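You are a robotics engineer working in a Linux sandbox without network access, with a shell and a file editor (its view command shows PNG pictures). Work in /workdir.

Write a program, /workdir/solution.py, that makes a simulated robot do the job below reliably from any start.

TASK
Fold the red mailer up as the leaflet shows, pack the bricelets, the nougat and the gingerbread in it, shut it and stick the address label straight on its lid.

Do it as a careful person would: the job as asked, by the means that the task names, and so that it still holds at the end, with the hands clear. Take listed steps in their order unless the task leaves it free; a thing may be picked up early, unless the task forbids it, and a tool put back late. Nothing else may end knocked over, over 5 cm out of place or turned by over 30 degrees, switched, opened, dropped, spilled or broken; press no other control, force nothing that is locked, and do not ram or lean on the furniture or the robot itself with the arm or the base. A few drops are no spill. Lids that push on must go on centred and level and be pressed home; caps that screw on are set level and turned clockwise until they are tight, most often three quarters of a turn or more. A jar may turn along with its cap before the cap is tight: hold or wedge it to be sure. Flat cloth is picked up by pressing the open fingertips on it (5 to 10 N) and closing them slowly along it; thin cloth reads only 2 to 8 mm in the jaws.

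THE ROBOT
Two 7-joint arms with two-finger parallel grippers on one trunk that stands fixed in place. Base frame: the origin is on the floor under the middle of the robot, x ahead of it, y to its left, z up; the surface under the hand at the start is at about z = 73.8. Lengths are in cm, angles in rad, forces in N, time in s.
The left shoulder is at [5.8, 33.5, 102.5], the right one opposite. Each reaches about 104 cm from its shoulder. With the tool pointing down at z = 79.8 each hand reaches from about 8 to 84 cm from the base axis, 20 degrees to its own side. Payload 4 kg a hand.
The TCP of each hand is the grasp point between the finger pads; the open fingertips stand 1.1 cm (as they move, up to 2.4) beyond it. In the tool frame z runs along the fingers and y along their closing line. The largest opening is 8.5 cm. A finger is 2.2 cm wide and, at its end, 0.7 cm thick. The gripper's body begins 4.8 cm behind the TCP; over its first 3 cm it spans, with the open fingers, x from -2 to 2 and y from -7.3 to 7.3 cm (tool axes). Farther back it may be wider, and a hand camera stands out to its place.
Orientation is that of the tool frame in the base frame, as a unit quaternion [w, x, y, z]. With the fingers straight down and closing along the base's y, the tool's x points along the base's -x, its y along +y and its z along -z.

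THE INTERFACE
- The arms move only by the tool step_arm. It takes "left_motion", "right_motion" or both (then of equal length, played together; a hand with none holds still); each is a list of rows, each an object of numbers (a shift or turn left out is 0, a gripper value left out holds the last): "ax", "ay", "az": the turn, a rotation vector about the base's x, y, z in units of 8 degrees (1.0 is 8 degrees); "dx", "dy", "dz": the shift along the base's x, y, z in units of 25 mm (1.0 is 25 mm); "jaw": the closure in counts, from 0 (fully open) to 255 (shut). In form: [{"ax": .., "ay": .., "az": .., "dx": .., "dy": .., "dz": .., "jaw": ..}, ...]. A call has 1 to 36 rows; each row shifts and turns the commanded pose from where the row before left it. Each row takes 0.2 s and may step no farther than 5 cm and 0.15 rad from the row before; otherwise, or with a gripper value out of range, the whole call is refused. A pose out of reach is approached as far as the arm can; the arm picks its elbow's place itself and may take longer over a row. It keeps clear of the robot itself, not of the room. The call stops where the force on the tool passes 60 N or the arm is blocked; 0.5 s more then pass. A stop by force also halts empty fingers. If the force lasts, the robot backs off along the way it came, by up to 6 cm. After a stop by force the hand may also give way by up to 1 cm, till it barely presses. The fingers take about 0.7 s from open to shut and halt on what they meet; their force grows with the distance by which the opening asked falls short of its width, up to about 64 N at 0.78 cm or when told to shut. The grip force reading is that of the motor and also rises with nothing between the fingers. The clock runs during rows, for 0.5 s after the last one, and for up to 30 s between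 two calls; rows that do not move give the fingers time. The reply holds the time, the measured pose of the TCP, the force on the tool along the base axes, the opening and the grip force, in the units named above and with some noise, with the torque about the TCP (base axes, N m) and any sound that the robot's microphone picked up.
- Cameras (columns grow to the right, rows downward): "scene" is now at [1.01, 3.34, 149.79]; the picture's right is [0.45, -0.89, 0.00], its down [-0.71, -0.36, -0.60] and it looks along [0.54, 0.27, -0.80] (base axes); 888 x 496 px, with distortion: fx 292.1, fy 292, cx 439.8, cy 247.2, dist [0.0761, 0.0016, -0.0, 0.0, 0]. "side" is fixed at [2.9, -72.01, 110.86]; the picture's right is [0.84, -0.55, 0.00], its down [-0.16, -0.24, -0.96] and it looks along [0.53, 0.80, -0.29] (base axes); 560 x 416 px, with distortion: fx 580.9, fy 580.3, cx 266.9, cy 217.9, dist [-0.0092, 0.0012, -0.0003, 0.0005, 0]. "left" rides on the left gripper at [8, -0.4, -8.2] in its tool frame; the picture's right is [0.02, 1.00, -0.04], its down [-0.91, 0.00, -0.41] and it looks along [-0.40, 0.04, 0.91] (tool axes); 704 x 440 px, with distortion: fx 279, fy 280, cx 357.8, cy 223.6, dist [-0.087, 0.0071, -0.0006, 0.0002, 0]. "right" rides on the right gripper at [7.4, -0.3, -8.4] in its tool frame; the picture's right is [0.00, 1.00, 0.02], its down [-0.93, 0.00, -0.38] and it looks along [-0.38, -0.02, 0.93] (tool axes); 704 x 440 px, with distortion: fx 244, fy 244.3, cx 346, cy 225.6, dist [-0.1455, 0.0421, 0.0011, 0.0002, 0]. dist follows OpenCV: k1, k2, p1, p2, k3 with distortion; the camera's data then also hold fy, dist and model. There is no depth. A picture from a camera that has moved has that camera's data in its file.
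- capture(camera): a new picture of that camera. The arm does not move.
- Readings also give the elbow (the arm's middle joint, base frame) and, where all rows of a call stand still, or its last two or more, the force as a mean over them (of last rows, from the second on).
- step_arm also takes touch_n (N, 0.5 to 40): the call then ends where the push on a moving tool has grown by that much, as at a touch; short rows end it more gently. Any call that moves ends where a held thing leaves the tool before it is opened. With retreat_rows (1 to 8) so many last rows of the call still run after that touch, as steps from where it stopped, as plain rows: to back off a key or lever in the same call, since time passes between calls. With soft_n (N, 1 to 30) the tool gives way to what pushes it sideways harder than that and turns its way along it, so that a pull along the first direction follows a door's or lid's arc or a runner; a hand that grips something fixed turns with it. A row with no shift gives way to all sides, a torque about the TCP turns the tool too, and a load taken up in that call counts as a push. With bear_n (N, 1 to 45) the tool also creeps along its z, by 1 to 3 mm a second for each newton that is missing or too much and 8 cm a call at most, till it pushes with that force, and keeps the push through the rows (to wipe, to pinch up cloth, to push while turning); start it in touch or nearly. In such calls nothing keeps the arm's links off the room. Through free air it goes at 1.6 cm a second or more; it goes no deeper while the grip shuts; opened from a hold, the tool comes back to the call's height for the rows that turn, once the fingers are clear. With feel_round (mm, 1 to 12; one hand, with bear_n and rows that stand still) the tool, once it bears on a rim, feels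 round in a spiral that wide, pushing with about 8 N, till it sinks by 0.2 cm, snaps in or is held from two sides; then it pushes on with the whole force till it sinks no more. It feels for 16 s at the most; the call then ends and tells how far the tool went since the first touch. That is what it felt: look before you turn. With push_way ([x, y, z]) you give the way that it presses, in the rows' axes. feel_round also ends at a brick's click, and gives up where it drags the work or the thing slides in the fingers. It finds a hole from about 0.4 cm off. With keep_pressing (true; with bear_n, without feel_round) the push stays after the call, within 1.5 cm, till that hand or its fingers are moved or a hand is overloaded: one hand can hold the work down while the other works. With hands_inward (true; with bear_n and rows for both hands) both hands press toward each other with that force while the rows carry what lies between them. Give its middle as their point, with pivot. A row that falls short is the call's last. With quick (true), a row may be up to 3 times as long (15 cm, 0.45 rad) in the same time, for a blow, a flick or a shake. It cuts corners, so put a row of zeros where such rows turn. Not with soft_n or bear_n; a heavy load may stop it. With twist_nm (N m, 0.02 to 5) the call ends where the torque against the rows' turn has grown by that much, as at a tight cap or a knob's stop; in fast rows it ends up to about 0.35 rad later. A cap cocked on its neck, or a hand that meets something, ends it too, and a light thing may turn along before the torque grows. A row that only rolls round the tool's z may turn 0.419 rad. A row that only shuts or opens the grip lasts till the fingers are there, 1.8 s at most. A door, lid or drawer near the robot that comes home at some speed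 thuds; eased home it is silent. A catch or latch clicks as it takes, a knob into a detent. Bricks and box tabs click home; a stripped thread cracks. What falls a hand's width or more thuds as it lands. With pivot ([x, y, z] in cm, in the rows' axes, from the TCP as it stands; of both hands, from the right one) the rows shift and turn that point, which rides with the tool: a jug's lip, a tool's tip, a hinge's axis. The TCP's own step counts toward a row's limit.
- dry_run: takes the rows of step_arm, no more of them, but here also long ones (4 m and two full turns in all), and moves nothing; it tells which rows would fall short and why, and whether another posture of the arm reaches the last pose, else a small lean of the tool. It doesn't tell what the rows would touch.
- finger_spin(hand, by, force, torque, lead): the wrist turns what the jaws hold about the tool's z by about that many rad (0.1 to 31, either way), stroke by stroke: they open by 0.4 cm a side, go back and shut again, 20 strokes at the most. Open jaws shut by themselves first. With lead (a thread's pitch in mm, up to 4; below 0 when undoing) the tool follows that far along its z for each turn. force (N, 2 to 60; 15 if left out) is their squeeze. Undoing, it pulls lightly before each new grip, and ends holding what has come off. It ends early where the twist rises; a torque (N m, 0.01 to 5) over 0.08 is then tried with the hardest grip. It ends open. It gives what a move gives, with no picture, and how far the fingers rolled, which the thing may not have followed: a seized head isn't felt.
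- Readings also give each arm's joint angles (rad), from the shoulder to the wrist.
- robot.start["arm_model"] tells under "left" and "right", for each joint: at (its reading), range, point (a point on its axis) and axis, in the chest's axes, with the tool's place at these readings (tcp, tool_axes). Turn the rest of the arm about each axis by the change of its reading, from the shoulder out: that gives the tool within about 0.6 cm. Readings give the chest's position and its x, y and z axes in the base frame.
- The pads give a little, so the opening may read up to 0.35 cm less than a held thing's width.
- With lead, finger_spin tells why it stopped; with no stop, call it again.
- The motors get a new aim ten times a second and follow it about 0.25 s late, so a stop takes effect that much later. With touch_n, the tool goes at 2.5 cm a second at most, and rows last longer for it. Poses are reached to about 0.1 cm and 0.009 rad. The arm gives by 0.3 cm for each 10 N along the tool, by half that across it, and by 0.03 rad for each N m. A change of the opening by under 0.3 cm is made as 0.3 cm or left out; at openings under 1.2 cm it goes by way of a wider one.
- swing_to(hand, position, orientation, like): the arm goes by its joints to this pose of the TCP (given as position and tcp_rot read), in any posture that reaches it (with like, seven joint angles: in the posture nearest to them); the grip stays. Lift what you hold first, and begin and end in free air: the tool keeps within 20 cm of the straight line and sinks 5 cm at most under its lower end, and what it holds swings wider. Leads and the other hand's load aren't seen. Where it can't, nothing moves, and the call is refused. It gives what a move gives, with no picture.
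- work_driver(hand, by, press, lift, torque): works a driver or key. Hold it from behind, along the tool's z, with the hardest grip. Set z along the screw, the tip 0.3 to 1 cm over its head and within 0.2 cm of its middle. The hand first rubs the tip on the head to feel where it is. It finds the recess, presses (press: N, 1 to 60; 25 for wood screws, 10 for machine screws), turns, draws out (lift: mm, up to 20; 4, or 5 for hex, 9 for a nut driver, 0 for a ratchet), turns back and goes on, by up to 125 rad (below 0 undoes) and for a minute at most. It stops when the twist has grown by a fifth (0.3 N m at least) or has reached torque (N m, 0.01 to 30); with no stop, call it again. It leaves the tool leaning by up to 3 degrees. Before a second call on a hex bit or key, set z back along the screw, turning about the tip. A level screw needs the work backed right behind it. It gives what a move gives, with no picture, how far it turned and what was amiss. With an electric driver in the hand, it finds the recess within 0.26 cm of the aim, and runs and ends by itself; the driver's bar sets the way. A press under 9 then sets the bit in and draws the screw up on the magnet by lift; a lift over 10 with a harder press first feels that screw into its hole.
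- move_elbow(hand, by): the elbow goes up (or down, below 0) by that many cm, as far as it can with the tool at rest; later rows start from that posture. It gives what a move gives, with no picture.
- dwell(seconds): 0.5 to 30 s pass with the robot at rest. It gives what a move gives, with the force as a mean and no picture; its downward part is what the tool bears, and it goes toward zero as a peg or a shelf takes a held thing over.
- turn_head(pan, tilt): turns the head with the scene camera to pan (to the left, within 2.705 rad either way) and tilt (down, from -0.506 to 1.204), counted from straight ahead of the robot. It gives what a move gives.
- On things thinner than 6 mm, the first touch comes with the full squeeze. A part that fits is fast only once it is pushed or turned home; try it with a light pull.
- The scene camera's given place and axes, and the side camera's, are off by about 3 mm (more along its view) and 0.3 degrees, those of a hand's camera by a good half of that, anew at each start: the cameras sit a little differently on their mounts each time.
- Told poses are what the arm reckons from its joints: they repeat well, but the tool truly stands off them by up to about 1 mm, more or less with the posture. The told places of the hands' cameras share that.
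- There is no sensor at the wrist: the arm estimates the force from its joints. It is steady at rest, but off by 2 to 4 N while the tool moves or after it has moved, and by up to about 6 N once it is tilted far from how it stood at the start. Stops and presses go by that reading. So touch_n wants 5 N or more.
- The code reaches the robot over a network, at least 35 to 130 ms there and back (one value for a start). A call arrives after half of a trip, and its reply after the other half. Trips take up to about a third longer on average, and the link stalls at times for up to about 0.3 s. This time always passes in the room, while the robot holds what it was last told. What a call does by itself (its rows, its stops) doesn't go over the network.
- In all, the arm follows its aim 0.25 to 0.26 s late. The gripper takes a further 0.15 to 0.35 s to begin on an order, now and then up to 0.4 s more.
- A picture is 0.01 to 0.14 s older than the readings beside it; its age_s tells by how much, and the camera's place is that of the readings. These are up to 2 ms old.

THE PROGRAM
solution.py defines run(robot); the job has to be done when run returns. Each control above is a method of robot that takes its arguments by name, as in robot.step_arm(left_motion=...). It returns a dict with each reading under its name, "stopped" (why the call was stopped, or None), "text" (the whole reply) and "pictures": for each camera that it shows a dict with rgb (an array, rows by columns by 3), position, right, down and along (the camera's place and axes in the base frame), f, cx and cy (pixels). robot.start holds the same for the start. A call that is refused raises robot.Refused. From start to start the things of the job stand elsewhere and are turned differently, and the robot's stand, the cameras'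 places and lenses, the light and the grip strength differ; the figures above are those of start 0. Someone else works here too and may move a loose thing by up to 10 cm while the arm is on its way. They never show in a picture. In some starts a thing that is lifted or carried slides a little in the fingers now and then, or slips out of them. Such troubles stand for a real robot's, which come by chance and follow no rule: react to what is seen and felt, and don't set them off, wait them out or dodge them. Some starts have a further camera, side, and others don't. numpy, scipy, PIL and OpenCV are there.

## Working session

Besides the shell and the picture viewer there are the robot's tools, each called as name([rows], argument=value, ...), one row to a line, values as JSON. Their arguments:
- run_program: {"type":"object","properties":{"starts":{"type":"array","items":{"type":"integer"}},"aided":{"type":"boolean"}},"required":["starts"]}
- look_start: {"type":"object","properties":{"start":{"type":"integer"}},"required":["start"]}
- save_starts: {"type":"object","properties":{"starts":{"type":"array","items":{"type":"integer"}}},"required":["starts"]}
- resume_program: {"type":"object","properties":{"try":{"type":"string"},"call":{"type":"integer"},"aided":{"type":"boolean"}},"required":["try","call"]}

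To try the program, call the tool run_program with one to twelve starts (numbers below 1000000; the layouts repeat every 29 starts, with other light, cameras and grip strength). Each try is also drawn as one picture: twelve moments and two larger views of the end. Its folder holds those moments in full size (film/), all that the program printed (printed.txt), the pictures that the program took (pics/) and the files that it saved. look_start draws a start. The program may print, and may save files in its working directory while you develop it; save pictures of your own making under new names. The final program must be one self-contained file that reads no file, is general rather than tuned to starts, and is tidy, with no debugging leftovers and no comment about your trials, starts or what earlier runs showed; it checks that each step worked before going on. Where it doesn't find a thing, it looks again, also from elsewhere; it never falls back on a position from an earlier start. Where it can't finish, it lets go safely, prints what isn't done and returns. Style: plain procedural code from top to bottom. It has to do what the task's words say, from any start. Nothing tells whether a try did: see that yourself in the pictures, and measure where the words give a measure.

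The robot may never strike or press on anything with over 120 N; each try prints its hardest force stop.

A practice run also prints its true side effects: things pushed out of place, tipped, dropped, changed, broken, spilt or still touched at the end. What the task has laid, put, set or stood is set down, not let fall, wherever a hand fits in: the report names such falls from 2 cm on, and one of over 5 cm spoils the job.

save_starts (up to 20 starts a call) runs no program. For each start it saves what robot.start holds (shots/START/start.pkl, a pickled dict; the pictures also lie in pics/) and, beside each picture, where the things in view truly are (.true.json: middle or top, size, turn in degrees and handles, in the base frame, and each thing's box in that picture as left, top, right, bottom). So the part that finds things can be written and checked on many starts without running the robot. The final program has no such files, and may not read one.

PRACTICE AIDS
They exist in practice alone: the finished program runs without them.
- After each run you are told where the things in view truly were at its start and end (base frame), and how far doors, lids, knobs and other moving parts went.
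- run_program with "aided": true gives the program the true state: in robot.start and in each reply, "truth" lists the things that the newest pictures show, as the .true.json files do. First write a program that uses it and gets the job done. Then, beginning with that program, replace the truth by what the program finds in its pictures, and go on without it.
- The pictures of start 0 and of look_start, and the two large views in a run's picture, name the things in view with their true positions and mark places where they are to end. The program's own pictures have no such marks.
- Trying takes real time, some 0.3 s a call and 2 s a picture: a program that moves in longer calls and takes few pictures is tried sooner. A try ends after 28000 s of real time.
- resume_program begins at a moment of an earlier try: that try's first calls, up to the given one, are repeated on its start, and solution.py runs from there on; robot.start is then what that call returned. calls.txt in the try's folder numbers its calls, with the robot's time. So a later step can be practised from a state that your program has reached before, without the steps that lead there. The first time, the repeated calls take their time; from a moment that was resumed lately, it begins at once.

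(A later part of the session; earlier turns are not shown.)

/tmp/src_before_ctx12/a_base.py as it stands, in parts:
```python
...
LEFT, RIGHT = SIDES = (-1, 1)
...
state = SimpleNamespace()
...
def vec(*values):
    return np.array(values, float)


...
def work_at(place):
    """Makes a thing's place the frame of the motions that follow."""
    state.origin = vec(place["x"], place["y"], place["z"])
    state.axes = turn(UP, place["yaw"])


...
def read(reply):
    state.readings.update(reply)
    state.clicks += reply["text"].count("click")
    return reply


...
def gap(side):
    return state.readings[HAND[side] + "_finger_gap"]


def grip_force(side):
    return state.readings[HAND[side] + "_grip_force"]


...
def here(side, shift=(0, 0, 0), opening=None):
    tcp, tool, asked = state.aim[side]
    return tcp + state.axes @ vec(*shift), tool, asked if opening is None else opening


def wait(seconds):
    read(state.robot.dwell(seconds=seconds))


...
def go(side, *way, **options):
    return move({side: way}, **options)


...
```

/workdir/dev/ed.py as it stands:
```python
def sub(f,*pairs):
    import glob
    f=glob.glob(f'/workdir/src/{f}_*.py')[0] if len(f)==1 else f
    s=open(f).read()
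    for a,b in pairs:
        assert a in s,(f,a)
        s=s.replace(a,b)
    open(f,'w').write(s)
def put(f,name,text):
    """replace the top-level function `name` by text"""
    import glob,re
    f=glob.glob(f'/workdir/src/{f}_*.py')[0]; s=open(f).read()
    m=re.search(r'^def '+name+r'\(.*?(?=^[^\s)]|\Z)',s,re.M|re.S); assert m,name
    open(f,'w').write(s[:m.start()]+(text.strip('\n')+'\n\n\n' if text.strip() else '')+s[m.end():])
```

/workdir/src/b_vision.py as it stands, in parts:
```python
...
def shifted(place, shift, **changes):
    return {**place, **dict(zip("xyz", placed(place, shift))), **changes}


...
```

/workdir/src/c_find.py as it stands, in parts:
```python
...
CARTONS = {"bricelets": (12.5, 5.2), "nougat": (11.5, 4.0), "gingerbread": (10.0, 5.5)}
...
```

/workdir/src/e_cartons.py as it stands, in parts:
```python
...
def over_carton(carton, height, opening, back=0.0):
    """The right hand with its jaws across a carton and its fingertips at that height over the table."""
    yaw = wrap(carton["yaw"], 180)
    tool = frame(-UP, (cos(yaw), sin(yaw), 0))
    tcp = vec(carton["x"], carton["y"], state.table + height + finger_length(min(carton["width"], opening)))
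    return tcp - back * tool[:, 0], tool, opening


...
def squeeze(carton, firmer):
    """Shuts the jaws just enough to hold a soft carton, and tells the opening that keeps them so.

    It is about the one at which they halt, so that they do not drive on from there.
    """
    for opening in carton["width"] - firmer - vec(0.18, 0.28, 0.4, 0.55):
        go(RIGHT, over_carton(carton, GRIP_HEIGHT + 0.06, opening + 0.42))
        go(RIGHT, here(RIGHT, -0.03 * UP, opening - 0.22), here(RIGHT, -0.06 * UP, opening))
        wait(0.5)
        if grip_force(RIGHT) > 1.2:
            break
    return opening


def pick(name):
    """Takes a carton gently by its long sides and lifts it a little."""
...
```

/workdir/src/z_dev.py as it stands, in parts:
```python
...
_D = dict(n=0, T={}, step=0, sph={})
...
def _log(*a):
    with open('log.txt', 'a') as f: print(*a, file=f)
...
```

run_program(starts=[116,117,118,16,0,46], aided=true)

```text
start 116: the program ran to its end; ended at 713 s after 583 calls; force stops 0; side effects: gp wafers broken; gp nougat broken; gp ginger broken; picture: runs/072_start116/film.png
truly, at the start (base frame, cm): red mailer middle [41.3, 10.6, 73.9], turned -86.0 degrees; bricelets middle [34.7, -22.1, 74.6], turned -73.0 degrees; red mailer inside top [41.7, 10.7, 74.0], turned -86.0 degrees; nougat middle [46.8, -25.9, 74.6], turned 56.0 degrees; gingerbread middle [57.8, -21.2, 74.6], turned 56.0 degrees; address label middle [48.0, 40.5, 81.3], turned -64.0 degrees; red mailer right inner wall middle [42.6, -9.9, 73.9], turned to 0.0 degrees (shut 90.0, open 0.0); red mailer right wall top middle [42.4, -6.1, 73.9], turned to 0.0 degrees (shut 90.0, open 0.0); red mailer left outer wall middle [40.4, 23.6, 73.9], turned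 to -0.0 degrees (shut 90.0, open 0.0); red mailer right outer wall middle [42.1, -2.3, 73.9], turned to -0.0 degrees (shut 90.0, open 0.0); red mailer left wall top middle [40.2, 27.4, 73.9], turned to 0.0 degrees (shut 90.0, open 0.0); red mailer right back ear middle [51.3, -0.5, 73.9], turned to 0.0 degrees (shut 90.0, open 0.0); red mailer left back ear middle [49.8, 22.9, 73.9], turned to 0.0 degrees (shut 90.0, open 0.0); red mailer left front ear middle [31.3, 21.7, 73.9], turned to -0.0 degrees (shut 90.0, open 0.0); red mailer left inner wall middle [40.0, 31.1, 73.9], turned to 0.0 degrees (shut 90.0, open 0.0); red mailer back wall middle [50.7, 11.2, 73.9], turned to -0.0 degrees (shut 90.0, open 0.0)
truly, at the end (base frame, cm): red mailer middle [41.3, 10.6, 73.9], turned -86.0 degrees; bricelets middle [34.0, -22.2, 74.6], turned -73.0 degrees; red mailer inside top [41.7, 10.6, 74.0], turned -86.0 degrees; nougat middle [46.4, -25.6, 74.6], turned 56.0 degrees; gingerbread middle [57.6, -20.7, 74.6], turned 56.0 degrees; address label middle [48.0, 40.5, 81.3], turned -64.0 degrees; red mailer right inner wall middle [42.6, -9.9, 73.9], turned to -0.0 degrees (shut 90.0, open 0.0); red mailer right wall top middle [42.4, -6.1, 73.9], turned to -0.0 degrees (shut 90.0, open 0.0); red mailer right back ear middle [51.3, -0.5, 73.9], turned to 0.0 degrees (shut 90.0, open 0.0); red mailer right lid wing middle [60.8, 0.6, 73.9], turned to 0.0 degrees (shut 90.0, open 0.0); label feeder middle [51.4, 42.2, 77.5], turned -64.0 degrees; red mailer right outer wall middle [42.1, -2.3, 73.9], turned to 0.0 degrees (shut 90.0, open 0.0); red mailer left back ear middle [49.8, 22.9, 73.9], turned to 0.0 degrees (shut 90.0, open 0.0); red mailer left inner wall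 middle [40.0, 31.1, 73.9], turned to -0.0 degrees (shut 90.0, open 0.0); red mailer left wall top middle [40.2, 27.4, 73.9], turned to -0.0 degrees (shut 90.0, open 0.0); red mailer left outer wall middle [40.5, 23.5, 73.9], turned to 0.0 degrees (shut 90.0, open 0.0)
truly, parts that move: red mailer right inner wall turns from 90 (shut) to 0 (open) degrees: 0 at the start, 0 to 0 on the way, -0 at the end; red mailer right wall top turns from 90 (shut) to 0 (open) degrees: 0 at the start, 0 to 0 on the way, -0 at the end; red mailer left outer wall turns from 90 (shut) to 0 (open) degrees: -0 at the start, -0 to -0 on the way, 0 at the end; red mailer right outer wall turns from 90 (shut) to 0 (open) degrees: -0 at the start, -0 to -0 on the way, 0 at the end; red mailer left wall top turns from 90 (shut) to 0 (open) degrees: 0 at the start, 0 to 0 on the way, -0 at the end; red mailer right back ear turns from 90 (shut) to 0 (open) degrees: 0 at the start, 0 to 0 on the way, 0 at the end; red mailer left back ear turns from 90 (shut) to 0 (open) degrees: 0 at the start, 0 to 0 on the way, 0 at the end; red mailer left front ear turns from 90 (shut) to 0 (open) degrees: -0 at the start, -0 to -0 on the way, 0 at the end
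The mailer is folded, packed, shut and labelled.

start 117: the program ran to its end; ended at 254 s after 206 calls; force stops 0; side effects: gp wafers broken; gp nougat broken; gp ginger broken; picture: runs/072_start117/film.png
truly, at the start (base frame, cm): red mailer middle [50.9, 1.7, 74.2], turned -77.0 degrees; bricelets middle [46.6, -37.8, 75.0], turned 49.0 degrees; red mailer inside top [51.3, 1.8, 74.3], turned -77.0 degrees; nougat middle [56.7, -30.3, 74.9], turned 131.0 degrees; gingerbread middle [70.6, -25.8, 74.9], turned 1.0 degrees; address label middle [56.0, 34.0, 81.6], turned -114.0 degrees; red mailer left outer wall middle [47.9, 14.3, 74.2], turned to -0.0 degrees (shut 90.0, open 0.0); red mailer left front ear middle [39.1, 11.0, 74.2], turned to -0.0 degrees (shut 90.0, open 0.0); red mailer right inner wall middle [55.6, -18.3, 74.2], turned to 0.0 degrees (shut 90.0, open 0.0); red mailer left wall top middle [47.0, 18.0, 74.2], turned to 0.0 degrees (shut 90.0, open 0.0); red mailer right wall top middle [54.7, -14.6, 74.2], turned to 0.0 degrees (shut 90.0, open 0.0); red mailer front wall middle [41.7, -0.5, 74.2], turned to 0.0 degrees (shut 90.0, open 0.0); red mailer left inner wall middle [46.2, 21.7, 74.2], turned to 0.0 degrees (shut 90.0, open 0.0); red mailer right front ear middle [44.5, -11.8, 74.2], turned to -0.0 degrees (shut 90.0, open 0.0); red mailer left back ear middle [57.2, 15.2, 74.2], turned to 0.0 degrees (shut 90.0, open 0.0); red mailer right outer wall middle [53.8, -10.9, 74.2], turned to -0.0 degrees (shut 90.0, open 0.0)
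truly, at the end (base frame, cm): red mailer middle [50.9, 1.6, 74.2], turned -77.0 degrees; bricelets middle [46.3, -37.5, 75.0], turned 49.0 degrees; red mailer inside top [51.3, 1.7, 74.3], turned -77.0 degrees; nougat middle [56.5, -30.5, 74.9], turned 130.0 degrees; gingerbread middle [70.5, -25.3, 74.9], turned 1.0 degrees; address label middle [56.0, 34.0, 81.6], turned -114.0 degrees; red mailer right inner wall middle [55.7, -18.4, 74.2], turned to 0.0 degrees (shut 90.0, open 0.0); red mailer right wall top middle [54.8, -14.7, 74.2], turned to 0.0 degrees (shut 90.0, open 0.0); red mailer right back ear middle [62.7, -7.6, 74.2], turned to 0.0 degrees (shut 90.0, open 0.0); red mailer right lid wing middle [71.9, -5.0, 74.2], turned to 0.0 degrees (shut 90.0, open 0.0); label feeder middle [59.4, 32.5, 77.9], turned -114.0 degrees; red mailer right outer wall middle [53.9, -11.0, 74.2], turned to -0.0 degrees (shut 90.0, open 0.0); red mailer left inner wall middle [46.2, 21.6, 74.2], turned to -0.0 degrees (shut 90.0, open 0.0); red mailer left wall top middle [47.1, 18.0, 74.2], turned to -0.0 degrees (shut 90.0, open 0.0); red mailer left outer wall middle [48.0, 14.2, 74.2], turned to 0.0 degrees (shut 90.0, open 0.0); red mailer left back ear middle [57.3, 15.2, 74.2], turned to 0.0 degrees (shut 90.0, open 0.0)
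truly, parts that move: red mailer left outer wall turns from 90 (shut) to 0 (open) degrees: -0 at the start, -0 to -0 on the way, 0 at the end; red mailer left front ear turns from 90 (shut) to 0 (open) degrees: -0 at the start, -0 to -0 on the way, 0 at the end; red mailer right inner wall turns from 90 (shut) to 0 (open) degrees: 0 at the start, 0 to 0 on the way, 0 at the end; red mailer left wall top turns from 90 (shut) to 0 (open) degrees: 0 at the start, 0 to 0 on the way, -0 at the end; red mailer right wall top turns from 90 (shut) to 0 (open) degrees: 0 at the start, 0 to 0 on the way, 0 at the end; red mailer front wall turns from 90 (shut) to 0 (open) degrees: 0 at the start, 0 to 0 on the way, 0 at the end; red mailer left inner wall turns from 90 (shut) to 0 (open) degrees: 0 at the start, 0 to 0 on the way, -0 at the end; red mailer right front ear turns from 90 (shut) to 0 (open) degrees: -0 at the start, -0 to -0 on the way, 0 at the end
The mailer is folded, packed, shut and labelled.

start 118: the program ran to its end; ended at 686 s after 559 calls; force stops 0; side effects: gp wafers broken; gp nougat broken; gp ginger broken; picture: runs/072_start118/film.png
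truly, at the start (base frame, cm): red mailer middle [49.1, -9.3, 75.0], turned -109.0 degrees; bricelets middle [42.6, -31.4, 76.0], turned 1.0 degrees; red mailer inside top [49.5, -9.4, 75.1], turned -109.0 degrees; nougat middle [59.8, -35.7, 75.7], turned 103.0 degrees; gingerbread middle [70.1, -37.6, 75.7], turned -128.0 degrees; address label middle [47.0, 33.5, 82.4], turned -98.0 degrees; red mailer right inner wall middle [42.4, -28.8, 75.0], turned to -0.1 degrees (shut 90.0, open 0.0); red mailer right wall top middle [43.7, -25.2, 75.0], turned to -0.1 degrees (shut 90.0, open 0.0); red mailer left front ear middle [44.1, 4.8, 75.0], turned to -0.0 degrees (shut 90.0, open 0.0); red mailer right outer wall middle [44.9, -21.6, 75.0], turned to 0.1 degrees (shut 90.0, open 0.0); red mailer front wall middle [40.2, -6.3, 75.0], turned to 0.0 degrees (shut 90.0, open 0.0); red mailer right back ear middle [54.1, -23.4, 75.0], turned to 0.0 degrees (shut 90.0, open 0.0); red mailer right front ear middle [36.5, -17.4, 75.0], turned to 0.0 degrees (shut 90.0, open 0.0); red mailer left outer wall middle [53.3, 2.9, 75.0], turned to 0.0 degrees (shut 90.0, open 0.0); red mailer left wall top middle [54.5, 6.6, 75.0], turned to -0.0 degrees (shut 90.0, open 0.0); red mailer right lid wing middle [63.3, -26.0, 75.0], turned to 0.0 degrees (shut 90.0, open 0.0)
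truly, at the end (base frame, cm): red mailer middle [49.3, -8.8, 75.0], turned -109.0 degrees; bricelets middle [42.6, -30.8, 76.0], turned 1.0 degrees; red mailer inside top [49.7, -9.0, 75.1], turned -109.0 degrees; nougat middle [59.3, -35.7, 75.7], turned 103.0 degrees; gingerbread middle [69.8, -37.3, 75.7], turned -128.0 degrees; address label middle [47.0, 33.5, 82.4], turned -98.0 degrees; red mailer right lid wing middle [63.4, -25.7, 75.0], turned to 0.0 degrees (shut 90.0, open 0.0); label feeder middle [50.7, 33.0, 78.7], turned -98.0 degrees; red mailer tuck flap middle [75.5, -18.1, 75.0], turned to -0.0 degrees (shut 90.0, open 0.0); red mailer right back ear middle [54.2, -23.0, 75.0], turned to 0.0 degrees (shut 90.0, open 0.0); red mailer lid middle [67.0, -15.1, 75.0], turned to 0.0 degrees (shut 90.0, open 0.0); red mailer back wall middle [58.2, -12.0, 75.0], turned to -0.0 degrees (shut 90.0, open 0.0); red mailer right inner wall middle [42.5, -28.2, 75.0], turned to 0.0 degrees (shut 90.0, open 0.0); red mailer right wall top middle [43.7, -24.7, 75.0], turned to -0.0 degrees (shut 90.0, open 0.0); red mailer right outer wall middle [45.0, -21.1, 75.0], turned to -0.0 degrees (shut 90.0, open 0.0); red mailer left inner wall middle [56.2, 10.5, 75.0], turned to -0.0 degrees (shut 90.0, open 0.0)
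truly, parts that move: red mailer right inner wall turns from 90 (shut) to 0 (open) degrees: -0.1 at the start, -0.1 to 0 on the way, 0 at the end; red mailer right wall top turns from 90 (shut) to 0 (open) degrees: -0.1 at the start, -0.1 to -0 on the way, -0 at the end; red mailer left front ear turns from 90 (shut) to 0 (open) degrees: -0 at the start, -0 to -0 on the way, 0 at the end; red mailer right outer wall turns from 90 (shut) to 0 (open) degrees: 0.1 at the start, 0 to 0.1 on the way, -0 at the end; red mailer front wall turns from 90 (shut) to 0 (open) degrees: 0 at the start, 0 to 0 on the way, 0 at the end; red mailer right back ear turns from 90 (shut) to 0 (open) degrees: 0 at the start, 0 to 0 on the way, 0 at the end; red mailer right front ear turns from 90 (shut) to 0 (open) degrees: 0 at the start, 0 to 0 on the way, 0 at the end; red mailer left outer wall turns from 90 (shut) to 0 (open) degrees: 0 at the start, 0 to 0 on the way, 0 at the end
The mailer is folded, packed, shut and labelled.

start 16: the program ran to its end; ended at 441 s after 341 calls; force stops 0; side effects: gp wafers broken; gp nougat broken; gp ginger broken; picture: runs/072_start16/film.png
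truly, at the start (base frame, cm): red mailer middle [46.7, 7.6, 73.2], turned -76.0 degrees; bricelets middle [46.1, -25.6, 73.9], turned -32.0 degrees; red mailer inside top [47.1, 7.7, 73.3], turned -76.0 degrees; nougat middle [57.0, -32.5, 73.8], turned 102.0 degrees; gingerbread middle [67.1, -28.4, 73.9], turned 165.0 degrees; address label middle [47.2, 43.8, 80.6], turned -97.0 degrees; red mailer right inner wall middle [51.6, -12.4, 73.2], turned to 0.0 degrees (shut 90.0, open 0.0); red mailer right wall top middle [50.7, -8.7, 73.2], turned to 0.0 degrees (shut 90.0, open 0.0); red mailer left outer wall middle [43.6, 20.1, 73.2], turned to -0.0 degrees (shut 90.0, open 0.0); red mailer left front ear middle [34.9, 16.7, 73.2], turned to -0.0 degrees (shut 90.0, open 0.0); red mailer front wall middle [37.5, 5.3, 73.2], turned to 0.0 degrees (shut 90.0, open 0.0); red mailer left wall top middle [42.7, 23.9, 73.2], turned to 0.0 degrees (shut 90.0, open 0.0); red mailer right outer wall middle [49.8, -5.0, 73.2], turned to -0.0 degrees (shut 90.0, open 0.0); red mailer left back ear middle [52.9, 21.1, 73.2], turned to 0.0 degrees (shut 90.0, open 0.0); red mailer back wall middle [55.9, 9.8, 73.2], turned to -0.0 degrees (shut 90.0, open 0.0); red mailer right front ear middle [40.4, -6.0, 73.2], turned to -0.0 degrees (shut 90.0, open 0.0)
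truly, at the end (base frame, cm): red mailer middle [46.7, 7.5, 73.2], turned -76.0 degrees; bricelets middle [45.7, -26.0, 73.9], turned -31.0 degrees; red mailer inside top [47.1, 7.6, 73.3], turned -76.0 degrees; nougat middle [56.5, -32.6, 73.8], turned 103.0 degrees; gingerbread middle [67.2, -29.0, 73.9], turned 165.0 degrees; address label middle [47.2, 43.8, 80.6], turned -97.0 degrees; red mailer right inner wall middle [51.6, -12.4, 73.2], turned to -0.0 degrees (shut 90.0, open 0.0); label feeder middle [50.9, 43.4, 76.8], turned -97.0 degrees; red mailer right wall top middle [50.7, -8.7, 73.2], turned to -0.0 degrees (shut 90.0, open 0.0); red mailer left inner wall middle [41.8, 27.5, 73.2], turned to 0.0 degrees (shut 90.0, open 0.0); red mailer left back ear middle [52.9, 21.1, 73.2], turned to 0.0 degrees (shut 90.0, open 0.0); red mailer left wall top middle [42.7, 23.8, 73.2], turned to 0.0 degrees (shut 90.0, open 0.0); red mailer left outer wall middle [43.6, 20.1, 73.2], turned to -0.0 degrees (shut 90.0, open 0.0); red mailer right back ear middle [58.5, -1.6, 73.2], turned to 0.0 degrees (shut 90.0, open 0.0); red mailer left lid wing middle [62.3, 22.9, 73.2], turned to 0.0 degrees (shut 90.0, open 0.0); red mailer right outer wall middle [49.8, -5.0, 73.2], turned to 0.0 degrees (shut 90.0, open 0.0)
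truly, parts that move: red mailer right inner wall turns from 90 (shut) to 0 (open) degrees: 0 at the start, 0 to 0 on the way, -0 at the end; red mailer right wall top turns from 90 (shut) to 0 (open) degrees: 0 at the start, 0 to 0 on the way, -0 at the end; red mailer left outer wall turns from 90 (shut) to 0 (open) degrees: -0 at the start, -0 to -0 on the way, -0 at the end; red mailer left front ear turns from 90 (shut) to 0 (open) degrees: -0 at the start, -0 to -0 on the way, 0 at the end; red mailer front wall turns from 90 (shut) to 0 (open) degrees: 0 at the start, 0 to 0 on the way, 0 at the end; red mailer left wall top turns from 90 (shut) to 0 (open) degrees: 0 at the start, 0 to 0 on the way, 0 at the end; red mailer right outer wall turns from 90 (shut) to 0 (open) degrees: -0 at the start, -0 to -0 on the way, 0 at the end; red mailer left back ear turns from 90 (shut) to 0 (open) degrees: 0 at the start, 0 to 0 on the way, 0 at the end
The mailer is folded, packed, shut and labelled.

start 0: the program ran to its end; ended at 499 s after 388 calls; force stops 0; side effects: gp wafers broken; gp nougat broken; gp ginger broken; picture: runs/072_start0/film.png
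truly, at the start (base frame, cm): red mailer middle [41.3, 10.6, 73.9], turned -86.0 degrees; bricelets middle [34.7, -22.1, 74.6], turned -73.0 degrees; red mailer inside top [41.7, 10.7, 74.0], turned -86.0 degrees; nougat middle [46.8, -25.9, 74.6], turned 56.0 degrees; gingerbread middle [57.8, -21.2, 74.6], turned 56.0 degrees; address label middle [48.0, 40.5, 81.3], turned -64.0 degrees; red mailer left back ear middle [49.8, 22.9, 73.9], turned to 0.0 degrees (shut 90.0, open 0.0); red mailer left outer wall middle [40.4, 23.6, 73.9], turned to -0.0 degrees (shut 90.0, open 0.0); red mailer left wall top middle [40.2, 27.4, 73.9], turned to 0.0 degrees (shut 90.0, open 0.0); red mailer left lid wing middle [59.4, 23.1, 73.9], turned to 0.0 degrees (shut 90.0, open 0.0); red mailer left inner wall middle [40.0, 31.1, 73.9], turned to 0.0 degrees (shut 90.0, open 0.0); label feeder middle [51.4, 42.2, 77.5], turned -64.0 degrees; red mailer back wall middle [50.7, 11.2, 73.9], turned to -0.0 degrees (shut 90.0, open 0.0); red mailer right inner wall middle [42.6, -9.9, 73.9], turned to 0.0 degrees (shut 90.0, open 0.0); red mailer lid middle [60.0, 11.8, 73.9], turned to 0.0 degrees (shut 90.0, open 0.0); red mailer right wall top middle [42.4, -6.1, 73.9], turned to 0.0 degrees (shut 90.0, open 0.0)
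truly, at the end (base frame, cm): red mailer middle [41.3, 10.6, 73.9], turned -86.0 degrees; bricelets middle [34.2, -22.5, 74.6], turned -72.0 degrees; red mailer inside top [41.7, 10.7, 74.0], turned -86.0 degrees; nougat middle [46.4, -25.5, 74.6], turned 55.0 degrees; gingerbread middle [57.4, -20.9, 74.6], turned 55.0 degrees; address label middle [48.0, 40.5, 81.3], turned -64.0 degrees; red mailer right inner wall middle [42.6, -9.9, 73.9], turned to -0.0 degrees (shut 90.0, open 0.0); red mailer right wall top middle [42.4, -6.1, 73.9], turned to -0.0 degrees (shut 90.0, open 0.0); red mailer right back ear middle [51.3, -0.5, 73.9], turned to 0.0 degrees (shut 90.0, open 0.0); red mailer right lid wing middle [60.8, 0.6, 73.9], turned to 0.0 degrees (shut 90.0, open 0.0); label feeder middle [51.4, 42.2, 77.5], turned -64.0 degrees; red mailer right outer wall middle [42.1, -2.3, 73.9], turned to -0.0 degrees (shut 90.0, open 0.0); red mailer left back ear middle [49.8, 22.9, 73.9], turned to 0.0 degrees (shut 90.0, open 0.0); red mailer left inner wall middle [40.0, 31.2, 73.9], turned to -0.0 degrees (shut 90.0, open 0.0); red mailer left wall top middle [40.2, 27.4, 73.9], turned to -0.0 degrees (shut 90.0, open 0.0); red mailer left outer wall middle [40.5, 23.6, 73.9], turned to 0.0 degrees (shut 90.0, open 0.0)
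truly, parts that move: red mailer left back ear turns from 90 (shut) to 0 (open) degrees: 0 at the start, 0 to 0 on the way, 0 at the end; red mailer left outer wall turns from 90 (shut) to 0 (open) degrees: -0 at the start, -0 to -0 on the way, 0 at the end; red mailer left wall top turns from 90 (shut) to 0 (open) degrees: 0 at the start, 0 to 0 on the way, -0 at the end; red mailer left lid wing turns from 90 (shut) to 0 (open) degrees: 0 at the start, 0 to 0 on the way, 0 at the end; red mailer left inner wall turns from 90 (shut) to 0 (open) degrees: 0 at the start, 0 to 0 on the way, -0 at the end; red mailer back wall turns from 90 (shut) to 0 (open) degrees: -0 at the start, -0 to -0 on the way, -0 at the end; red mailer right inner wall turns from 90 (shut) to 0 (open) degrees: 0 at the start, 0 to 0 on the way, -0 at the end; red mailer lid turns from 90 (shut) to 0 (open) degrees: 0 at the start, 0 to 0 on the way, 0 at the end
The mailer is folded, packed, shut and labelled.

start 46: the program ran to its end; ended at 219 s after 182 calls; force stops 0; side effects: gp wafers broken; gp nougat broken; gp ginger broken; picture: runs/072_start46/film.png
truly, at the start (base frame, cm): red mailer middle [40.7, 2.6, 75.0], turned -105.0 degrees; bricelets middle [39.1, -36.7, 75.7], turned -114.0 degrees; red mailer inside top [41.1, 2.5, 75.1], turned -105.0 degrees; nougat middle [48.1, -38.5, 75.7], turned -103.0 degrees; gingerbread middle [58.3, -36.9, 75.6], turned -155.0 degrees; address label middle [51.2, 36.4, 82.4], turned -98.0 degrees; red mailer left back ear middle [52.6, 11.5, 75.0], turned to 0.0 degrees (shut 90.0, open 0.0); red mailer back wall middle [49.8, 0.2, 75.0], turned to -0.0 degrees (shut 90.0, open 0.0); red mailer left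 lid wing middle [61.8, 8.7, 75.0], turned to 0.0 degrees (shut 90.0, open 0.0); red mailer lid middle [58.8, -2.2, 75.0], turned to 0.0 degrees (shut 90.0, open 0.0); red mailer left outer wall middle [43.9, 15.1, 75.0], turned to -0.0 degrees (shut 90.0, open 0.0); red mailer left wall top middle [44.9, 18.8, 75.0], turned to 0.0 degrees (shut 90.0, open 0.0); red mailer tuck flap middle [67.6, -4.5, 75.0], turned to -0.0 degrees (shut 90.0, open 0.0); red mailer left inner wall middle [45.9, 22.5, 75.0], turned to 0.0 degrees (shut 90.0, open 0.0); red mailer right back ear middle [46.7, -11.1, 75.0], turned to 0.0 degrees (shut 90.0, open 0.0); red mailer right lid wing middle [56.1, -13.1, 75.0], turned to 0.0 degrees (shut 90.0, open 0.0)
truly, at the end (base frame, cm): red mailer middle [40.7, 2.5, 75.0], turned -105.0 degrees; bricelets middle [38.7, -36.5, 75.7], turned -115.0 degrees; red mailer inside top [41.1, 2.4, 75.1], turned -105.0 degrees; nougat middle [47.6, -38.3, 75.7], turned -104.0 degrees; gingerbread middle [58.1, -36.5, 75.6], turned -154.0 degrees; address label middle [51.2, 36.4, 82.4], turned -98.0 degrees; label feeder middle [54.9, 35.8, 78.6], turned -98.0 degrees; red mailer right lid wing middle [56.1, -13.2, 75.0], turned to 0.0 degrees (shut 90.0, open 0.0); red mailer left inner wall middle [45.9, 22.4, 75.0], turned to -0.0 degrees (shut 90.0, open 0.0); red mailer left wall top middle [45.0, 18.7, 75.0], turned to 0.0 degrees (shut 90.0, open 0.0); red mailer right back ear middle [46.8, -11.2, 75.0], turned to 0.0 degrees (shut 90.0, open 0.0); red mailer left outer wall middle [44.0, 15.0, 75.0], turned to -0.0 degrees (shut 90.0, open 0.0); red mailer right inner wall middle [35.5, -17.4, 75.0], turned to -0.0 degrees (shut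 90.0, open 0.0); red mailer left back ear middle [52.7, 11.5, 75.0], turned to 0.0 degrees (shut 90.0, open 0.0); red mailer left front ear middle [34.7, 16.1, 75.0], turned to 0.0 degrees (shut 90.0, open 0.0); red mailer right wall top middle [36.5, -13.8, 75.0], turned to -0.0 degrees (shut 90.0, open 0.0)
truly, parts that move: red mailer left back ear turns from 90 (shut) to 0 (open) degrees: 0 at the start, 0 to 0 on the way, 0 at the end; red mailer back wall turns from 90 (shut) to 0 (open) degrees: -0 at the start, -0 to -0 on the way, -0 at the end; red mailer left lid wing turns from 90 (shut) to 0 (open) degrees: 0 at the start, 0 to 0 on the way, 0 at the end; red mailer lid turns from 90 (shut) to 0 (open) degrees: 0 at the start, 0 to 0 on the way, 0 at the end; red mailer left outer wall turns from 90 (shut) to 0 (open) degrees: -0 at the start, -0 to -0 on the way, -0 at the end; red mailer left wall top turns from 90 (shut) to 0 (open) degrees: 0 at the start, 0 to 0 on the way, 0 at the end; red mailer tuck flap turns from 90 (shut) to 0 (open) degrees: -0 at the start, -0 to -0 on the way, 0 at the end; red mailer left inner wall turns from 90 (shut) to 0 (open) degrees: 0 at the start, 0 to 0 on the way, -0 at the end
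The mailer is folded, packed, shut and labelled.
```

```bash
cd /workdir && dev/ex 072
```

```text
0 FMAX 0.00/51.1
   b 5.29 5.2 4.75/4.7 | 0.4:0.00/0^0r45 0.48:0.00/0^1r8 0.56:0.00/0^0r1 | last 53 0.56 4.73 4.97/0.0C 4.97/0.0
   n 3.78 3.8 3.56/5.5 | 0.4:3.50/5^6r5 | last 14 0.4 3.34 3.60/0.0C 3.60/0.1
   g 5.28 5.2 5.04/6.9 | 0.4:5.00/4^7r1 | last 5 0.4 4.92 5.20/0.0C 5.20/0.0
116 FMAX 0.00/63.2
   b 5.23 5.2 4.75/0.1 | 0.4:0.00/0^0r45 0.48:0.00/0^0r8 0.56:0.00/0^0r5 0.64:0.00/0^0r3 0.75:0.00/0^0r1 0.9:4.43/5^5 | last 62 0.9 4.33 4.43/5.6 4.43/5.4
   n 3.84 3.8 3.59/7.7 | 0.4:3.51/2^8r27 | last 38 0.4 3.38 3.59/0.1C 3.59/0.0
   g 5.26 5.2 5.13/11.1 | 0.4:5.05/8^14r1 | last 20 0.4 4.92 5.21/0.0C 5.21/0.0
117 FMAX 0.00/55.0
   b 5.23 5.2 4.96/4.6 | 0.4:4.93/4^5r7 | last 17 0.4 4.83 5.09/0.1C 5.09/0.0
   n 3.79 3.8 3.47/4.5 | 0.4:3.52/4^4r1 | last 3 0.4 3.35 3.60/0.0C 3.60/0.0
   g 5.22 5.2 4.96/6.9 | 0.4:4.95/4^7r5 | last 8 0.4 4.76 5.04/0.0C 5.04/0.2
118 FMAX 0.00/65.9
   b 5.18 5.2 4.72/0.0 | 0.4:0.00/0^0r45 0.48:0.00/0^0r8 0.56:0.00/0^0r5 0.64:0.00/0^0r3 0.75:0.00/0^0r1 0.9:0.00/0^0r1 | last 62 0.9 4.28 4.60/0.1 4.60/0.0
   n 3.94 3.9 3.64/8.2 | 0.4:3.60/2^5r41 0.48:0.00/0^0r1 | last 45 0.48 3.46 3.72/0.1C 3.72/0.1
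   g 6.02 6.0 5.84/8.6 | 0.4:5.72/3^3r7 | last 7 0.4 5.54 5.80/0.1C 5.80/0.0
16 FMAX 0.00/62.4
   b 5.27 5.2 5.04/3.9 | 0.4:4.96/5^5r43 0.48:4.89/2^2r6 0.56:4.80/4^4r1 | last 54 0.56 4.71 4.95/0.1C 4.95/0.1
   n 3.76 3.8 3.39/5.8 | 0.4:3.45/4^4r1 | last 1 0.4 3.28 3.51/0.0C 3.51/0.1
   g 5.67 5.6 5.43/6.1 | 0.4:5.40/6^7r2 | last 6 0.4 5.28 5.52/0.0C 5.52/0.1
46 FMAX 0.00/75.2
   b 5.22 5.2 5.12/19.8 | 0.4:0.00/0^0r1 | last 0 0.4 4.81 5.42/1.8C 5.08/0.0
   n 4.23 4.2 4.09/16.3 | 0.4:4.09/18^24r1 | last 20 0.4 3.79 4.03/0.0C 4.03/0.0
   g 5.41 5.4 5.27/21.2 | 0.4:5.35/8^13r1 | last 2 0.4 4.95 5.15/0.1C 5.15/0.2
```

```bash
cd /workdir; for a in "116 g" "116 n" "117 b" "46 n" "118 g"; do set -- $a; echo -n "$a: "; grep "^EXP $2" runs/072_start$1/log.txt | head -21 | awk '{printf "%s>%s ",$5,$7}'; echo; done; for s in 0 116 118 46; do echo -n "$s: "; sed '/^FIRST/q' runs/072_start$s/log.txt | grep -A12 -m1 ' squeeze:' | grep -o 'R([^)]*) g[0-9./]*\|crack' | sed 's/R([^)]*) g//' | head -8 | tr '\n' ' '; echo; done; echo -n "068 46 n: "; grep "^EXP n" runs/068_start46/log.txt | head -30 | awk '{printf "%.2f>%s ",$4-$5,$8}'
```

```text
116 g: 4.79>5.00/13.6 4.84>5.05/10.2 4.88>5.05/9.7 4.88>5.05/8.7 4.88>5.05/8.4 4.84>5.05/7.8 4.87>5.05/8.1 4.88>5.05/7.7 4.87>5.05/7.9 4.85>5.05/7.5 4.86>5.05/8.0 4.85>5.05/8.5 4.83>5.08/8.6 4.89>5.08/8.0 4.88>5.05/7.7 4.87>5.05/7.5 4.80>5.00/12.1 4.84>5.05/9.9 4.82>5.05/9.1 4.86>5.05/8.3 4.92>5.21/0.0 
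116 n: 3.36>3.51/8.4 3.46>3.67/0.1 3.47>3.81/0.0 3.46>3.51/1.1 3.48>3.83/0.0 3.52>3.83/0.0 3.43>3.75/0.2 3.45>3.51/2.2 3.39>3.48/3.9 3.41>3.48/1.9 3.46>3.81/0.0 3.44>3.75/0.1 3.49>3.75/0.1 3.47>3.81/0.1 3.48>3.81/0.1 3.45>3.75/0.1 3.41>3.51/1.9 3.48>3.81/0.1 3.47>3.81/0.1 3.48>3.83/0.1 3.43>3.75/0.0 
117 b: 4.82>4.93/5.2 4.82>5.15/0.1 4.86>5.20/0.0 4.83>5.20/0.0 4.78>4.88/5.0 4.84>4.93/3.2 4.80>4.93/4.6 4.83>4.93/3.3 4.84>5.20/0.0 4.88>5.20/0.1 4.81>4.93/3.9 4.82>4.96/2.7 4.81>4.93/3.8 4.86>4.93/2.7 4.84>5.20/0.1 4.87>4.93/2.4 4.82>4.93/4.3 4.83>5.09/0.0 
46 n: 3.82>4.09/18.3 3.86>4.09/18.0 3.83>4.09/18.9 3.78>4.03/24.4 3.84>4.09/14.8 3.80>4.09/17.4 3.83>4.09/18.2 3.84>4.09/18.2 3.88>4.09/13.6 3.81>4.09/16.8 3.82>4.09/18.0 3.81>4.09/18.4 3.86>4.09/20.3 3.84>4.09/19.4 3.87>4.09/18.4 3.82>4.09/18.2 3.83>4.09/18.3 3.85>4.09/18.2 3.84>4.09/18.8 3.85>4.09/18.8 3.79>4.03/0.0 
118 g: 5.59>5.84/0.0 5.61>5.72/2.6 5.59>5.95/0.1 5.64>6.01/0.0 5.59>5.92/0.1 5.62>5.95/0.1 5.70>6.01/0.1 5.54>5.80/0.0 
0: 5.56/0.1 5.24/0.1 5.24/0.1 5.53/0.1 5.08/0.0 5.08/0.0 5.36/0.1 4.75/4.4 
116: 5.48/0.0 5.05/0.2 crack 5.05/0.1 5.37/0.0 5.05/0.0 5.05/0.0 5.37/0.0 
118: 5.43/0.0 5.01/0.3 crack 5.01/0.0 5.32/0.3 5.01/0.4 5.01/0.1 5.32/0.1 
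46: 5.42/0.0 5.12/19.7 5.12/19.4 5.12/19.8 5.12/19.4 
068 46 n: 3.73>4.03/24.8 3.70>4.15/3.2 3.80>4.03/27.4 3.93>4.12/10.0 3.72>4.15/7.4 3.87>4.09/13.2 3.94>4.12/11.0 3.88>4.09/15.2 3.95>4.12/11.8 3.75>4.28/0.1 3.75>4.09/20.4 3.74>4.03/24.3 3.88>4.09/15.6 3.95>4.12/11.6 3.80>4.43/2.0 3.80>4.15/2.8 3.95>4.12/11.2 3.81>4.09/15.5 3.74>4.03/25.9 3.73>4.28/0.2 3.73>4.19/1.9 3.87>4.09/12.4 3.80>4.09/16.0 3.74>4.28/0.4 3.88>4.09/15.0 3.74>4.03/23.4 3.73>4.15/1.7 3.73>4.03/21.6 3.78>4.03/20.1 3.70>4.00/25.3 
```

```bash
cd /workdir && python3 - <<'E'
exec(open('dev/ed.py').read())
sub('e',('vec(0.18, 0.28, 0.4, 0.55)','vec(0.1, 0.2, 0.3, 0.42, 0.55)'),('opening + 0.42','opening + 0.38'))
E
cp src/x_exp.py dev/x_exp072.py; cat > src/x_exp.py <<'E'
def make_room():
    import random
    work_at(state.box); rnd = random.Random(7)
    def now(): return f"{gap(RIGHT):.2f} {grip_force(RIGHT):.1f} " + ('1' if 'crack' in state.readings['text'] else '0')
    go(RIGHT, here(RIGHT, opening=0)); wait(0.5); _log('FMAX', now())
    for name in CARTONS:
        try: s = pick(name)
        except Trouble: continue
        W = _D['T'][name]['size'][1]
        go(RIGHT, over_carton(s, 0.45, state.aim[RIGHT][2])); y = 0
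        def wp(g, h=0.5): return (*over_carton(shifted(s, (0, y, 0)), h, 8)[:2], g)
        for k in range(110):
            c, mode, D = rnd.choice([0.02, 0.3, 0.7]), rnd.choice([0, 1, 2]), rnd.choice([0.28, 0.34, 0.42])
            c0 = c if c > 0.1 else 0.34
            go(RIGHT, wp(W + c0, 0.52))
            if mode:
                y += (-1 if y > 0 else 1) * (c0 / 4 if mode == 1 else c0 / 2 + 0.2); go(RIGHT, wp(W + c0))
            if c < 0.1: go(RIGHT, wp(W + c, 0.48))
            pre = now()
            go(RIGHT, wp(W - D, 0.45))
            _log('EXP', 'bng'.index(name[0]), k, c, mode, D, W, pre, now())
        go(RIGHT, here(RIGHT, opening=W + 1.2)); go(RIGHT, here(RIGHT, (0, 0, 9)))
def holding(): return True


E
dev/mk 1
```

```text
(no output)
```

run_program(starts=[5,131,126], aided=true)

```text
start 5: the program ran to its end; ended at 1284 s after 1081 calls; force stops 0; side effects: none; picture: runs/073_start5/film.png
truly, at the start (base frame, cm): red mailer middle [45.9, 5.7, 73.5], turned -64.0 degrees; bricelets middle [44.4, -33.2, 74.3], turned 59.0 degrees; red mailer inside top [46.3, 5.9, 73.6], turned -64.0 degrees; nougat middle [54.7, -27.4, 74.2], turned -74.0 degrees; gingerbread middle [63.7, -30.4, 74.2], turned -114.0 degrees; address label middle [51.4, 39.2, 81.0], turned -88.0 degrees; red mailer right inner wall middle [55.1, -12.7, 73.5], turned to 0.0 degrees (shut 90.0, open 0.0); red mailer left back ear middle [49.0, 20.4, 73.5], turned to 0.0 degrees (shut 90.0, open 0.0); red mailer right wall top middle [53.4, -9.3, 73.5], turned to 0.0 degrees (shut 90.0, open 0.0); red mailer left lid wing middle [57.8, 24.2, 73.5], turned to 0.0 degrees (shut 90.0, open 0.0); red mailer left outer wall middle [40.1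, 17.3, 73.5], turned to -0.0 degrees (shut 90.0, open 0.0); red mailer back wall middle [54.4, 10.0, 73.5], turned to -0.0 degrees (shut 90.0, open 0.0); red mailer left wall top middle [38.4, 20.8, 73.5], turned to 0.0 degrees (shut 90.0, open 0.0); red mailer lid middle [62.7, 14.1, 73.5], turned to 0.0 degrees (shut 90.0, open 0.0); label feeder middle [55.1, 39.4, 77.2], turned -88.0 degrees; red mailer left inner wall middle [36.8, 24.1, 73.5], turned to 0.0 degrees (shut 90.0, open 0.0)
truly, at the end (base frame, cm): red mailer middle [45.9, 5.7, 73.6], turned -64.0 degrees; bricelets middle [43.8, -33.2, 74.3], turned 58.0 degrees; red mailer inside top [46.3, 5.9, 73.7], turned -64.0 degrees; nougat middle [54.7, -28.0, 74.2], turned -75.0 degrees; gingerbread middle [63.4, -29.8, 74.2], turned -114.0 degrees; address label middle [51.4, 39.2, 81.0], turned -88.0 degrees; red mailer right inner wall middle [55.1, -12.7, 73.6], turned to -0.0 degrees (shut 90.0, open 0.0); label feeder middle [55.1, 39.4, 77.2], turned -88.0 degrees; red mailer right wall top middle [53.4, -9.3, 73.6], turned to -0.0 degrees (shut 90.0, open 0.0); red mailer left lid wing middle [57.8, 24.2, 73.5], turned to 0.0 degrees (shut 90.0, open 0.0); red mailer left back ear middle [49.0, 20.4, 73.6], turned to 0.0 degrees (shut 90.0, open 0.0); red mailer right outer wall middle [51.7, -5.9, 73.6], turned to -0.0 degrees (shut 90.0, open 0.0); red mailer left inner wall middle [36.8, 24.1, 73.6], turned to 0.0 degrees (shut 90.0, open 0.0); red mailer left wall top middle [38.4, 20.8, 73.6], turned to -0.0 degrees (shut 90.0, open 0.0); red mailer right front ear middle [42.8, -8.9, 73.6], turned to -0.0 degrees (shut 90.0, open 0.0); red mailer left outer wall middle [40.1, 17.3,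 73.6], turned to 0.0 degrees (shut 90.0, open 0.0)
truly, parts that move: red mailer right inner wall turns from 90 (shut) to 0 (open) degrees: 0 at the start, 0 to 0 on the way, -0 at the end; red mailer left back ear turns from 90 (shut) to 0 (open) degrees: 0 at the start, 0 to 0 on the way, 0 at the end; red mailer right wall top turns from 90 (shut) to 0 (open) degrees: 0 at the start, 0 to 0 on the way, -0 at the end; red mailer left lid wing turns from 90 (shut) to 0 (open) degrees: 0 at the start, 0 to 0 on the way, 0 at the end; red mailer left outer wall turns from 90 (shut) to 0 (open) degrees: -0 at the start, -0 to -0 on the way, 0 at the end; red mailer back wall turns from 90 (shut) to 0 (open) degrees: -0 at the start, -0 to -0 on the way, -0 at the end; red mailer left wall top turns from 90 (shut) to 0 (open) degrees: 0 at the start, 0 to 0 on the way, -0 at the end; red mailer lid turns from 90 (shut) to 0 (open) degrees: 0 at the start, 0 to 0 on the way, 0 at the end
The mailer is folded, packed, shut and labelled.

start 131: the program ran to its end; ended at 1335 s after 1081 calls; force stops 0; side effects: none; picture: runs/073_start131/film.png
truly, at the start (base frame, cm): red mailer middle [49.5, -10.8, 73.6], turned -118.0 degrees; bricelets middle [40.4, -52.2, 74.3], turned 169.0 degrees; red mailer inside top [49.9, -10.9, 73.7], turned -118.0 degrees; nougat middle [49.9, -43.7, 74.3], turned -85.0 degrees; gingerbread middle [59.1, -52.5, 74.3], turned 116.0 degrees; address label middle [52.9, 27.4, 81.0], turned -116.0 degrees; red mailer front wall middle [41.2, -6.3, 73.6], turned to 0.0 degrees (shut 90.0, open 0.0); red mailer left front ear middle [46.8, 3.9, 73.6], turned to -0.0 degrees (shut 90.0, open 0.0); red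 mailer right front ear middle [35.9, -16.8, 73.6], turned to -0.0 degrees (shut 90.0, open 0.0); red mailer left outer wall middle [55.6, 0.7, 73.6], turned to -0.0 degrees (shut 90.0, open 0.0); red mailer left wall top middle [57.4, 4.1, 73.6], turned to 0.0 degrees (shut 90.0, open 0.0); red mailer right outer wall middle [43.5, -22.2, 73.6], turned to -0.0 degrees (shut 90.0, open 0.0); red mailer left inner wall middle [59.2, 7.4, 73.6], turned to 0.0 degrees (shut 90.0, open 0.0); red mailer right wall top middle [41.7, -25.6, 73.6], turned to 0.0 degrees (shut 90.0, open 0.0); red mailer back wall middle [57.9, -15.2, 73.6], turned to -0.0 degrees (shut 90.0, open 0.0); red mailer right inner wall middle [39.9, -28.9, 73.6], turned to 0.0 degrees (shut 90.0, open 0.0)
truly, at the end (base frame, cm): red mailer middle [49.6, -10.7, 73.6], turned -118.0 degrees; bricelets middle [40.2, -52.8, 74.3], turned 169.0 degrees; red mailer inside top [49.9, -10.9, 73.7], turned -118.0 degrees; nougat middle [49.6, -43.5, 74.3], turned -86.0 degrees; gingerbread middle [58.4, -52.3, 74.3], turned 116.0 degrees; address label middle [52.9, 27.4, 81.0], turned -116.0 degrees; label feeder middle [56.3, 25.8, 77.2], turned -116.0 degrees; red mailer right lid wing middle [61.0, -29.5, 73.6], turned to 0.0 degrees (shut 90.0, open 0.0); red mailer right back ear middle [52.3, -25.4, 73.6], turned to 0.0 degrees (shut 90.0, open 0.0); red mailer right inner wall middle [40.0, -28.9, 73.6], turned to -0.0 degrees (shut 90.0, open 0.0); red mailer right wall top middle [41.7, -25.5, 73.6], turned to -0.0 degrees (shut 90.0, open 0.0); red mailer tuck flap middle [74.2, -23.7, 73.6], turned to 0.0 degrees (shut 90.0, open 0.0); red mailer lid middle [66.2, -19.5, 73.6], turned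 to 0.0 degrees (shut 90.0, open 0.0); red mailer right outer wall middle [43.5, -22.2, 73.6], turned to 0.0 degrees (shut 90.0, open 0.0); red mailer left inner wall middle [59.2, 7.4, 73.6], turned to -0.0 degrees (shut 90.0, open 0.0); lantern crank middle [67.4, -88.5, 76.0], turned to -0.0 degrees (shut 0.0, open 360.0)
truly, parts that move: red mailer front wall turns from 90 (shut) to 0 (open) degrees: 0 at the start, 0 to 0 on the way, 0 at the end; red mailer left front ear turns from 90 (shut) to 0 (open) degrees: -0 at the start, -0 to -0 on the way, 0 at the end; red mailer right front ear turns from 90 (shut) to 0 (open) degrees: -0 at the start, -0 to -0 on the way, 0 at the end; red mailer left outer wall turns from 90 (shut) to 0 (open) degrees: -0 at the start, -0 to -0 on the way, 0 at the end; red mailer left wall top turns from 90 (shut) to 0 (open) degrees: 0 at the start, 0 to 0 on the way, -0 at the end; red mailer right outer wall turns from 90 (shut) to 0 (open) degrees: -0 at the start, -0 to -0 on the way, 0 at the end; red mailer left inner wall turns from 90 (shut) to 0 (open) degrees: 0 at the start, 0 to 0 on the way, -0 at the end; red mailer right wall top turns from 90 (shut) to 0 (open) degrees: 0 at the start, 0 to 0 on the way, -0 at the end
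The mailer is folded, packed, shut and labelled.

start 126: the program ran to its end; ended at 1295 s after 1081 calls; force stops 0; side effects: none; picture: runs/073_start126/film.png
truly, at the start (base frame, cm): red mailer middle [56.7, 8.4, 74.5], turned -131.0 degrees; bricelets middle [54.4, -37.7, 75.2], turned 90.0 degrees; red mailer inside top [57.0, 8.1, 74.6], turned -131.0 degrees; nougat middle [63.3, -31.8, 75.2], turned -96.0 degrees; gingerbread middle [76.5, -34.7, 75.2], turned 111.0 degrees; address label middle [57.1, 36.8, 81.9], turned -88.0 degrees; red mailer front wall middle [49.5, 14.5, 74.5], turned to 0.0 degrees (shut 90.0, open 0.0); red mailer right front ear middle [42.0, 5.6, 74.5], turned to -0.0 degrees (shut 90.0, open 0.0); red mailer left front ear middle [57.3, 23.3, 74.5], turned to -0.0 degrees (shut 90.0, open 0.0); red mailer right outer wall middle [48.2, -1.4, 74.5], turned to -0.0 degrees (shut 90.0, open 0.0); red mailer back wall middle [63.8, 2.2, 74.5], turned to -0.0 degrees (shut 90.0, open 0.0); red mailer left outer wall middle [65.1, 18.2, 74.5], turned to -0.0 degrees (shut 90.0, open 0.0); red mailer right wall top middle [45.7, -4.3, 74.5], turned to 0.0 degrees (shut 90.0, open 0.0); red mailer left wall top middle [67.6, 21.1, 74.5], turned to 0.0 degrees (shut 90.0, open 0.0); red mailer right back ear middle [56.0, -6.6, 74.5], turned to 0.0 degrees (shut 90.0, open 0.0); red mailer left back ear middle [71.3, 11.1, 74.5], turned to 0.0 degrees (shut 90.0, open 0.0)
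truly, at the end (base frame, cm): red mailer middle [56.8, 8.4, 74.5], turned -131.0 degrees; bricelets middle [53.7, -37.6, 75.2], turned 89.0 degrees; red mailer inside top [57.1, 8.1, 74.6], turned -131.0 degrees; nougat middle [63.1, -31.5, 75.2], turned -97.0 degrees; gingerbread middle [75.9, -34.8, 75.2], turned 111.0 degrees; address label middle [57.1, 36.8, 81.9], turned -88.0 degrees; label feeder middle [60.9, 36.9, 78.1], turned -88.0 degrees; red mailer tuck flap middle [77.8, -9.8, 74.5], turned to 0.0 degrees (shut 90.0, open 0.0); red mailer right lid wing middle [63.7, -12.5, 74.5], turned to 0.0 degrees (shut 90.0, open 0.0); red mailer left front ear middle [57.4, 23.3, 74.5], turned to 0.0 degrees (shut 90.0, open 0.0); red mailer front wall middle [49.6, 14.5, 74.5], turned to 0.0 degrees (shut 90.0, open 0.0); red mailer left outer wall middle [65.2, 18.2, 74.5], turned to -0.0 degrees (shut 90.0, open 0.0); red mailer left wall top middle [67.7, 21.1, 74.5], turned to -0.0 degrees (shut 90.0, open 0.0); red mailer lid middle [71.0, -3.9, 74.5], turned to 0.0 degrees (shut 90.0, open 0.0); red mailer left inner wall middle [70.2, 23.9, 74.5], turned to -0.0 degrees (shut 90.0, open 0.0); red mailer right back ear middle [56.1, -6.6, 74.5], turned to 0.0 degrees (shut 90.0, open 0.0)
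truly, parts that move: red mailer front wall turns from 90 (shut) to 0 (open) degrees: 0 at the start, 0 to 0 on the way, 0 at the end; red mailer right front ear turns from 90 (shut) to 0 (open) degrees: -0 at the start, -0 to -0 on the way, 0 at the end; red mailer left front ear turns from 90 (shut) to 0 (open) degrees: -0 at the start, -0 to -0 on the way, 0 at the end; red mailer right outer wall turns from 90 (shut) to 0 (open) degrees: -0 at the start, -0 to -0 on the way, -0 at the end; red mailer back wall turns from 90 (shut) to 0 (open) degrees: -0 at the start, -0 to -0 on the way, -0 at the end; red mailer left outer wall turns from 90 (shut) to 0 (open) degrees: -0 at the start, -0 to -0 on the way, -0 at the end; red mailer right wall top turns from 90 (shut) to 0 (open) degrees: 0 at the start, 0 to 0 on the way, -0 at the end; red mailer left wall top turns from 90 (shut) to 0 (open) degrees: 0 at the start, 0 to 0 on the way, -0 at the end
The mailer is folded, packed, shut and labelled.
```

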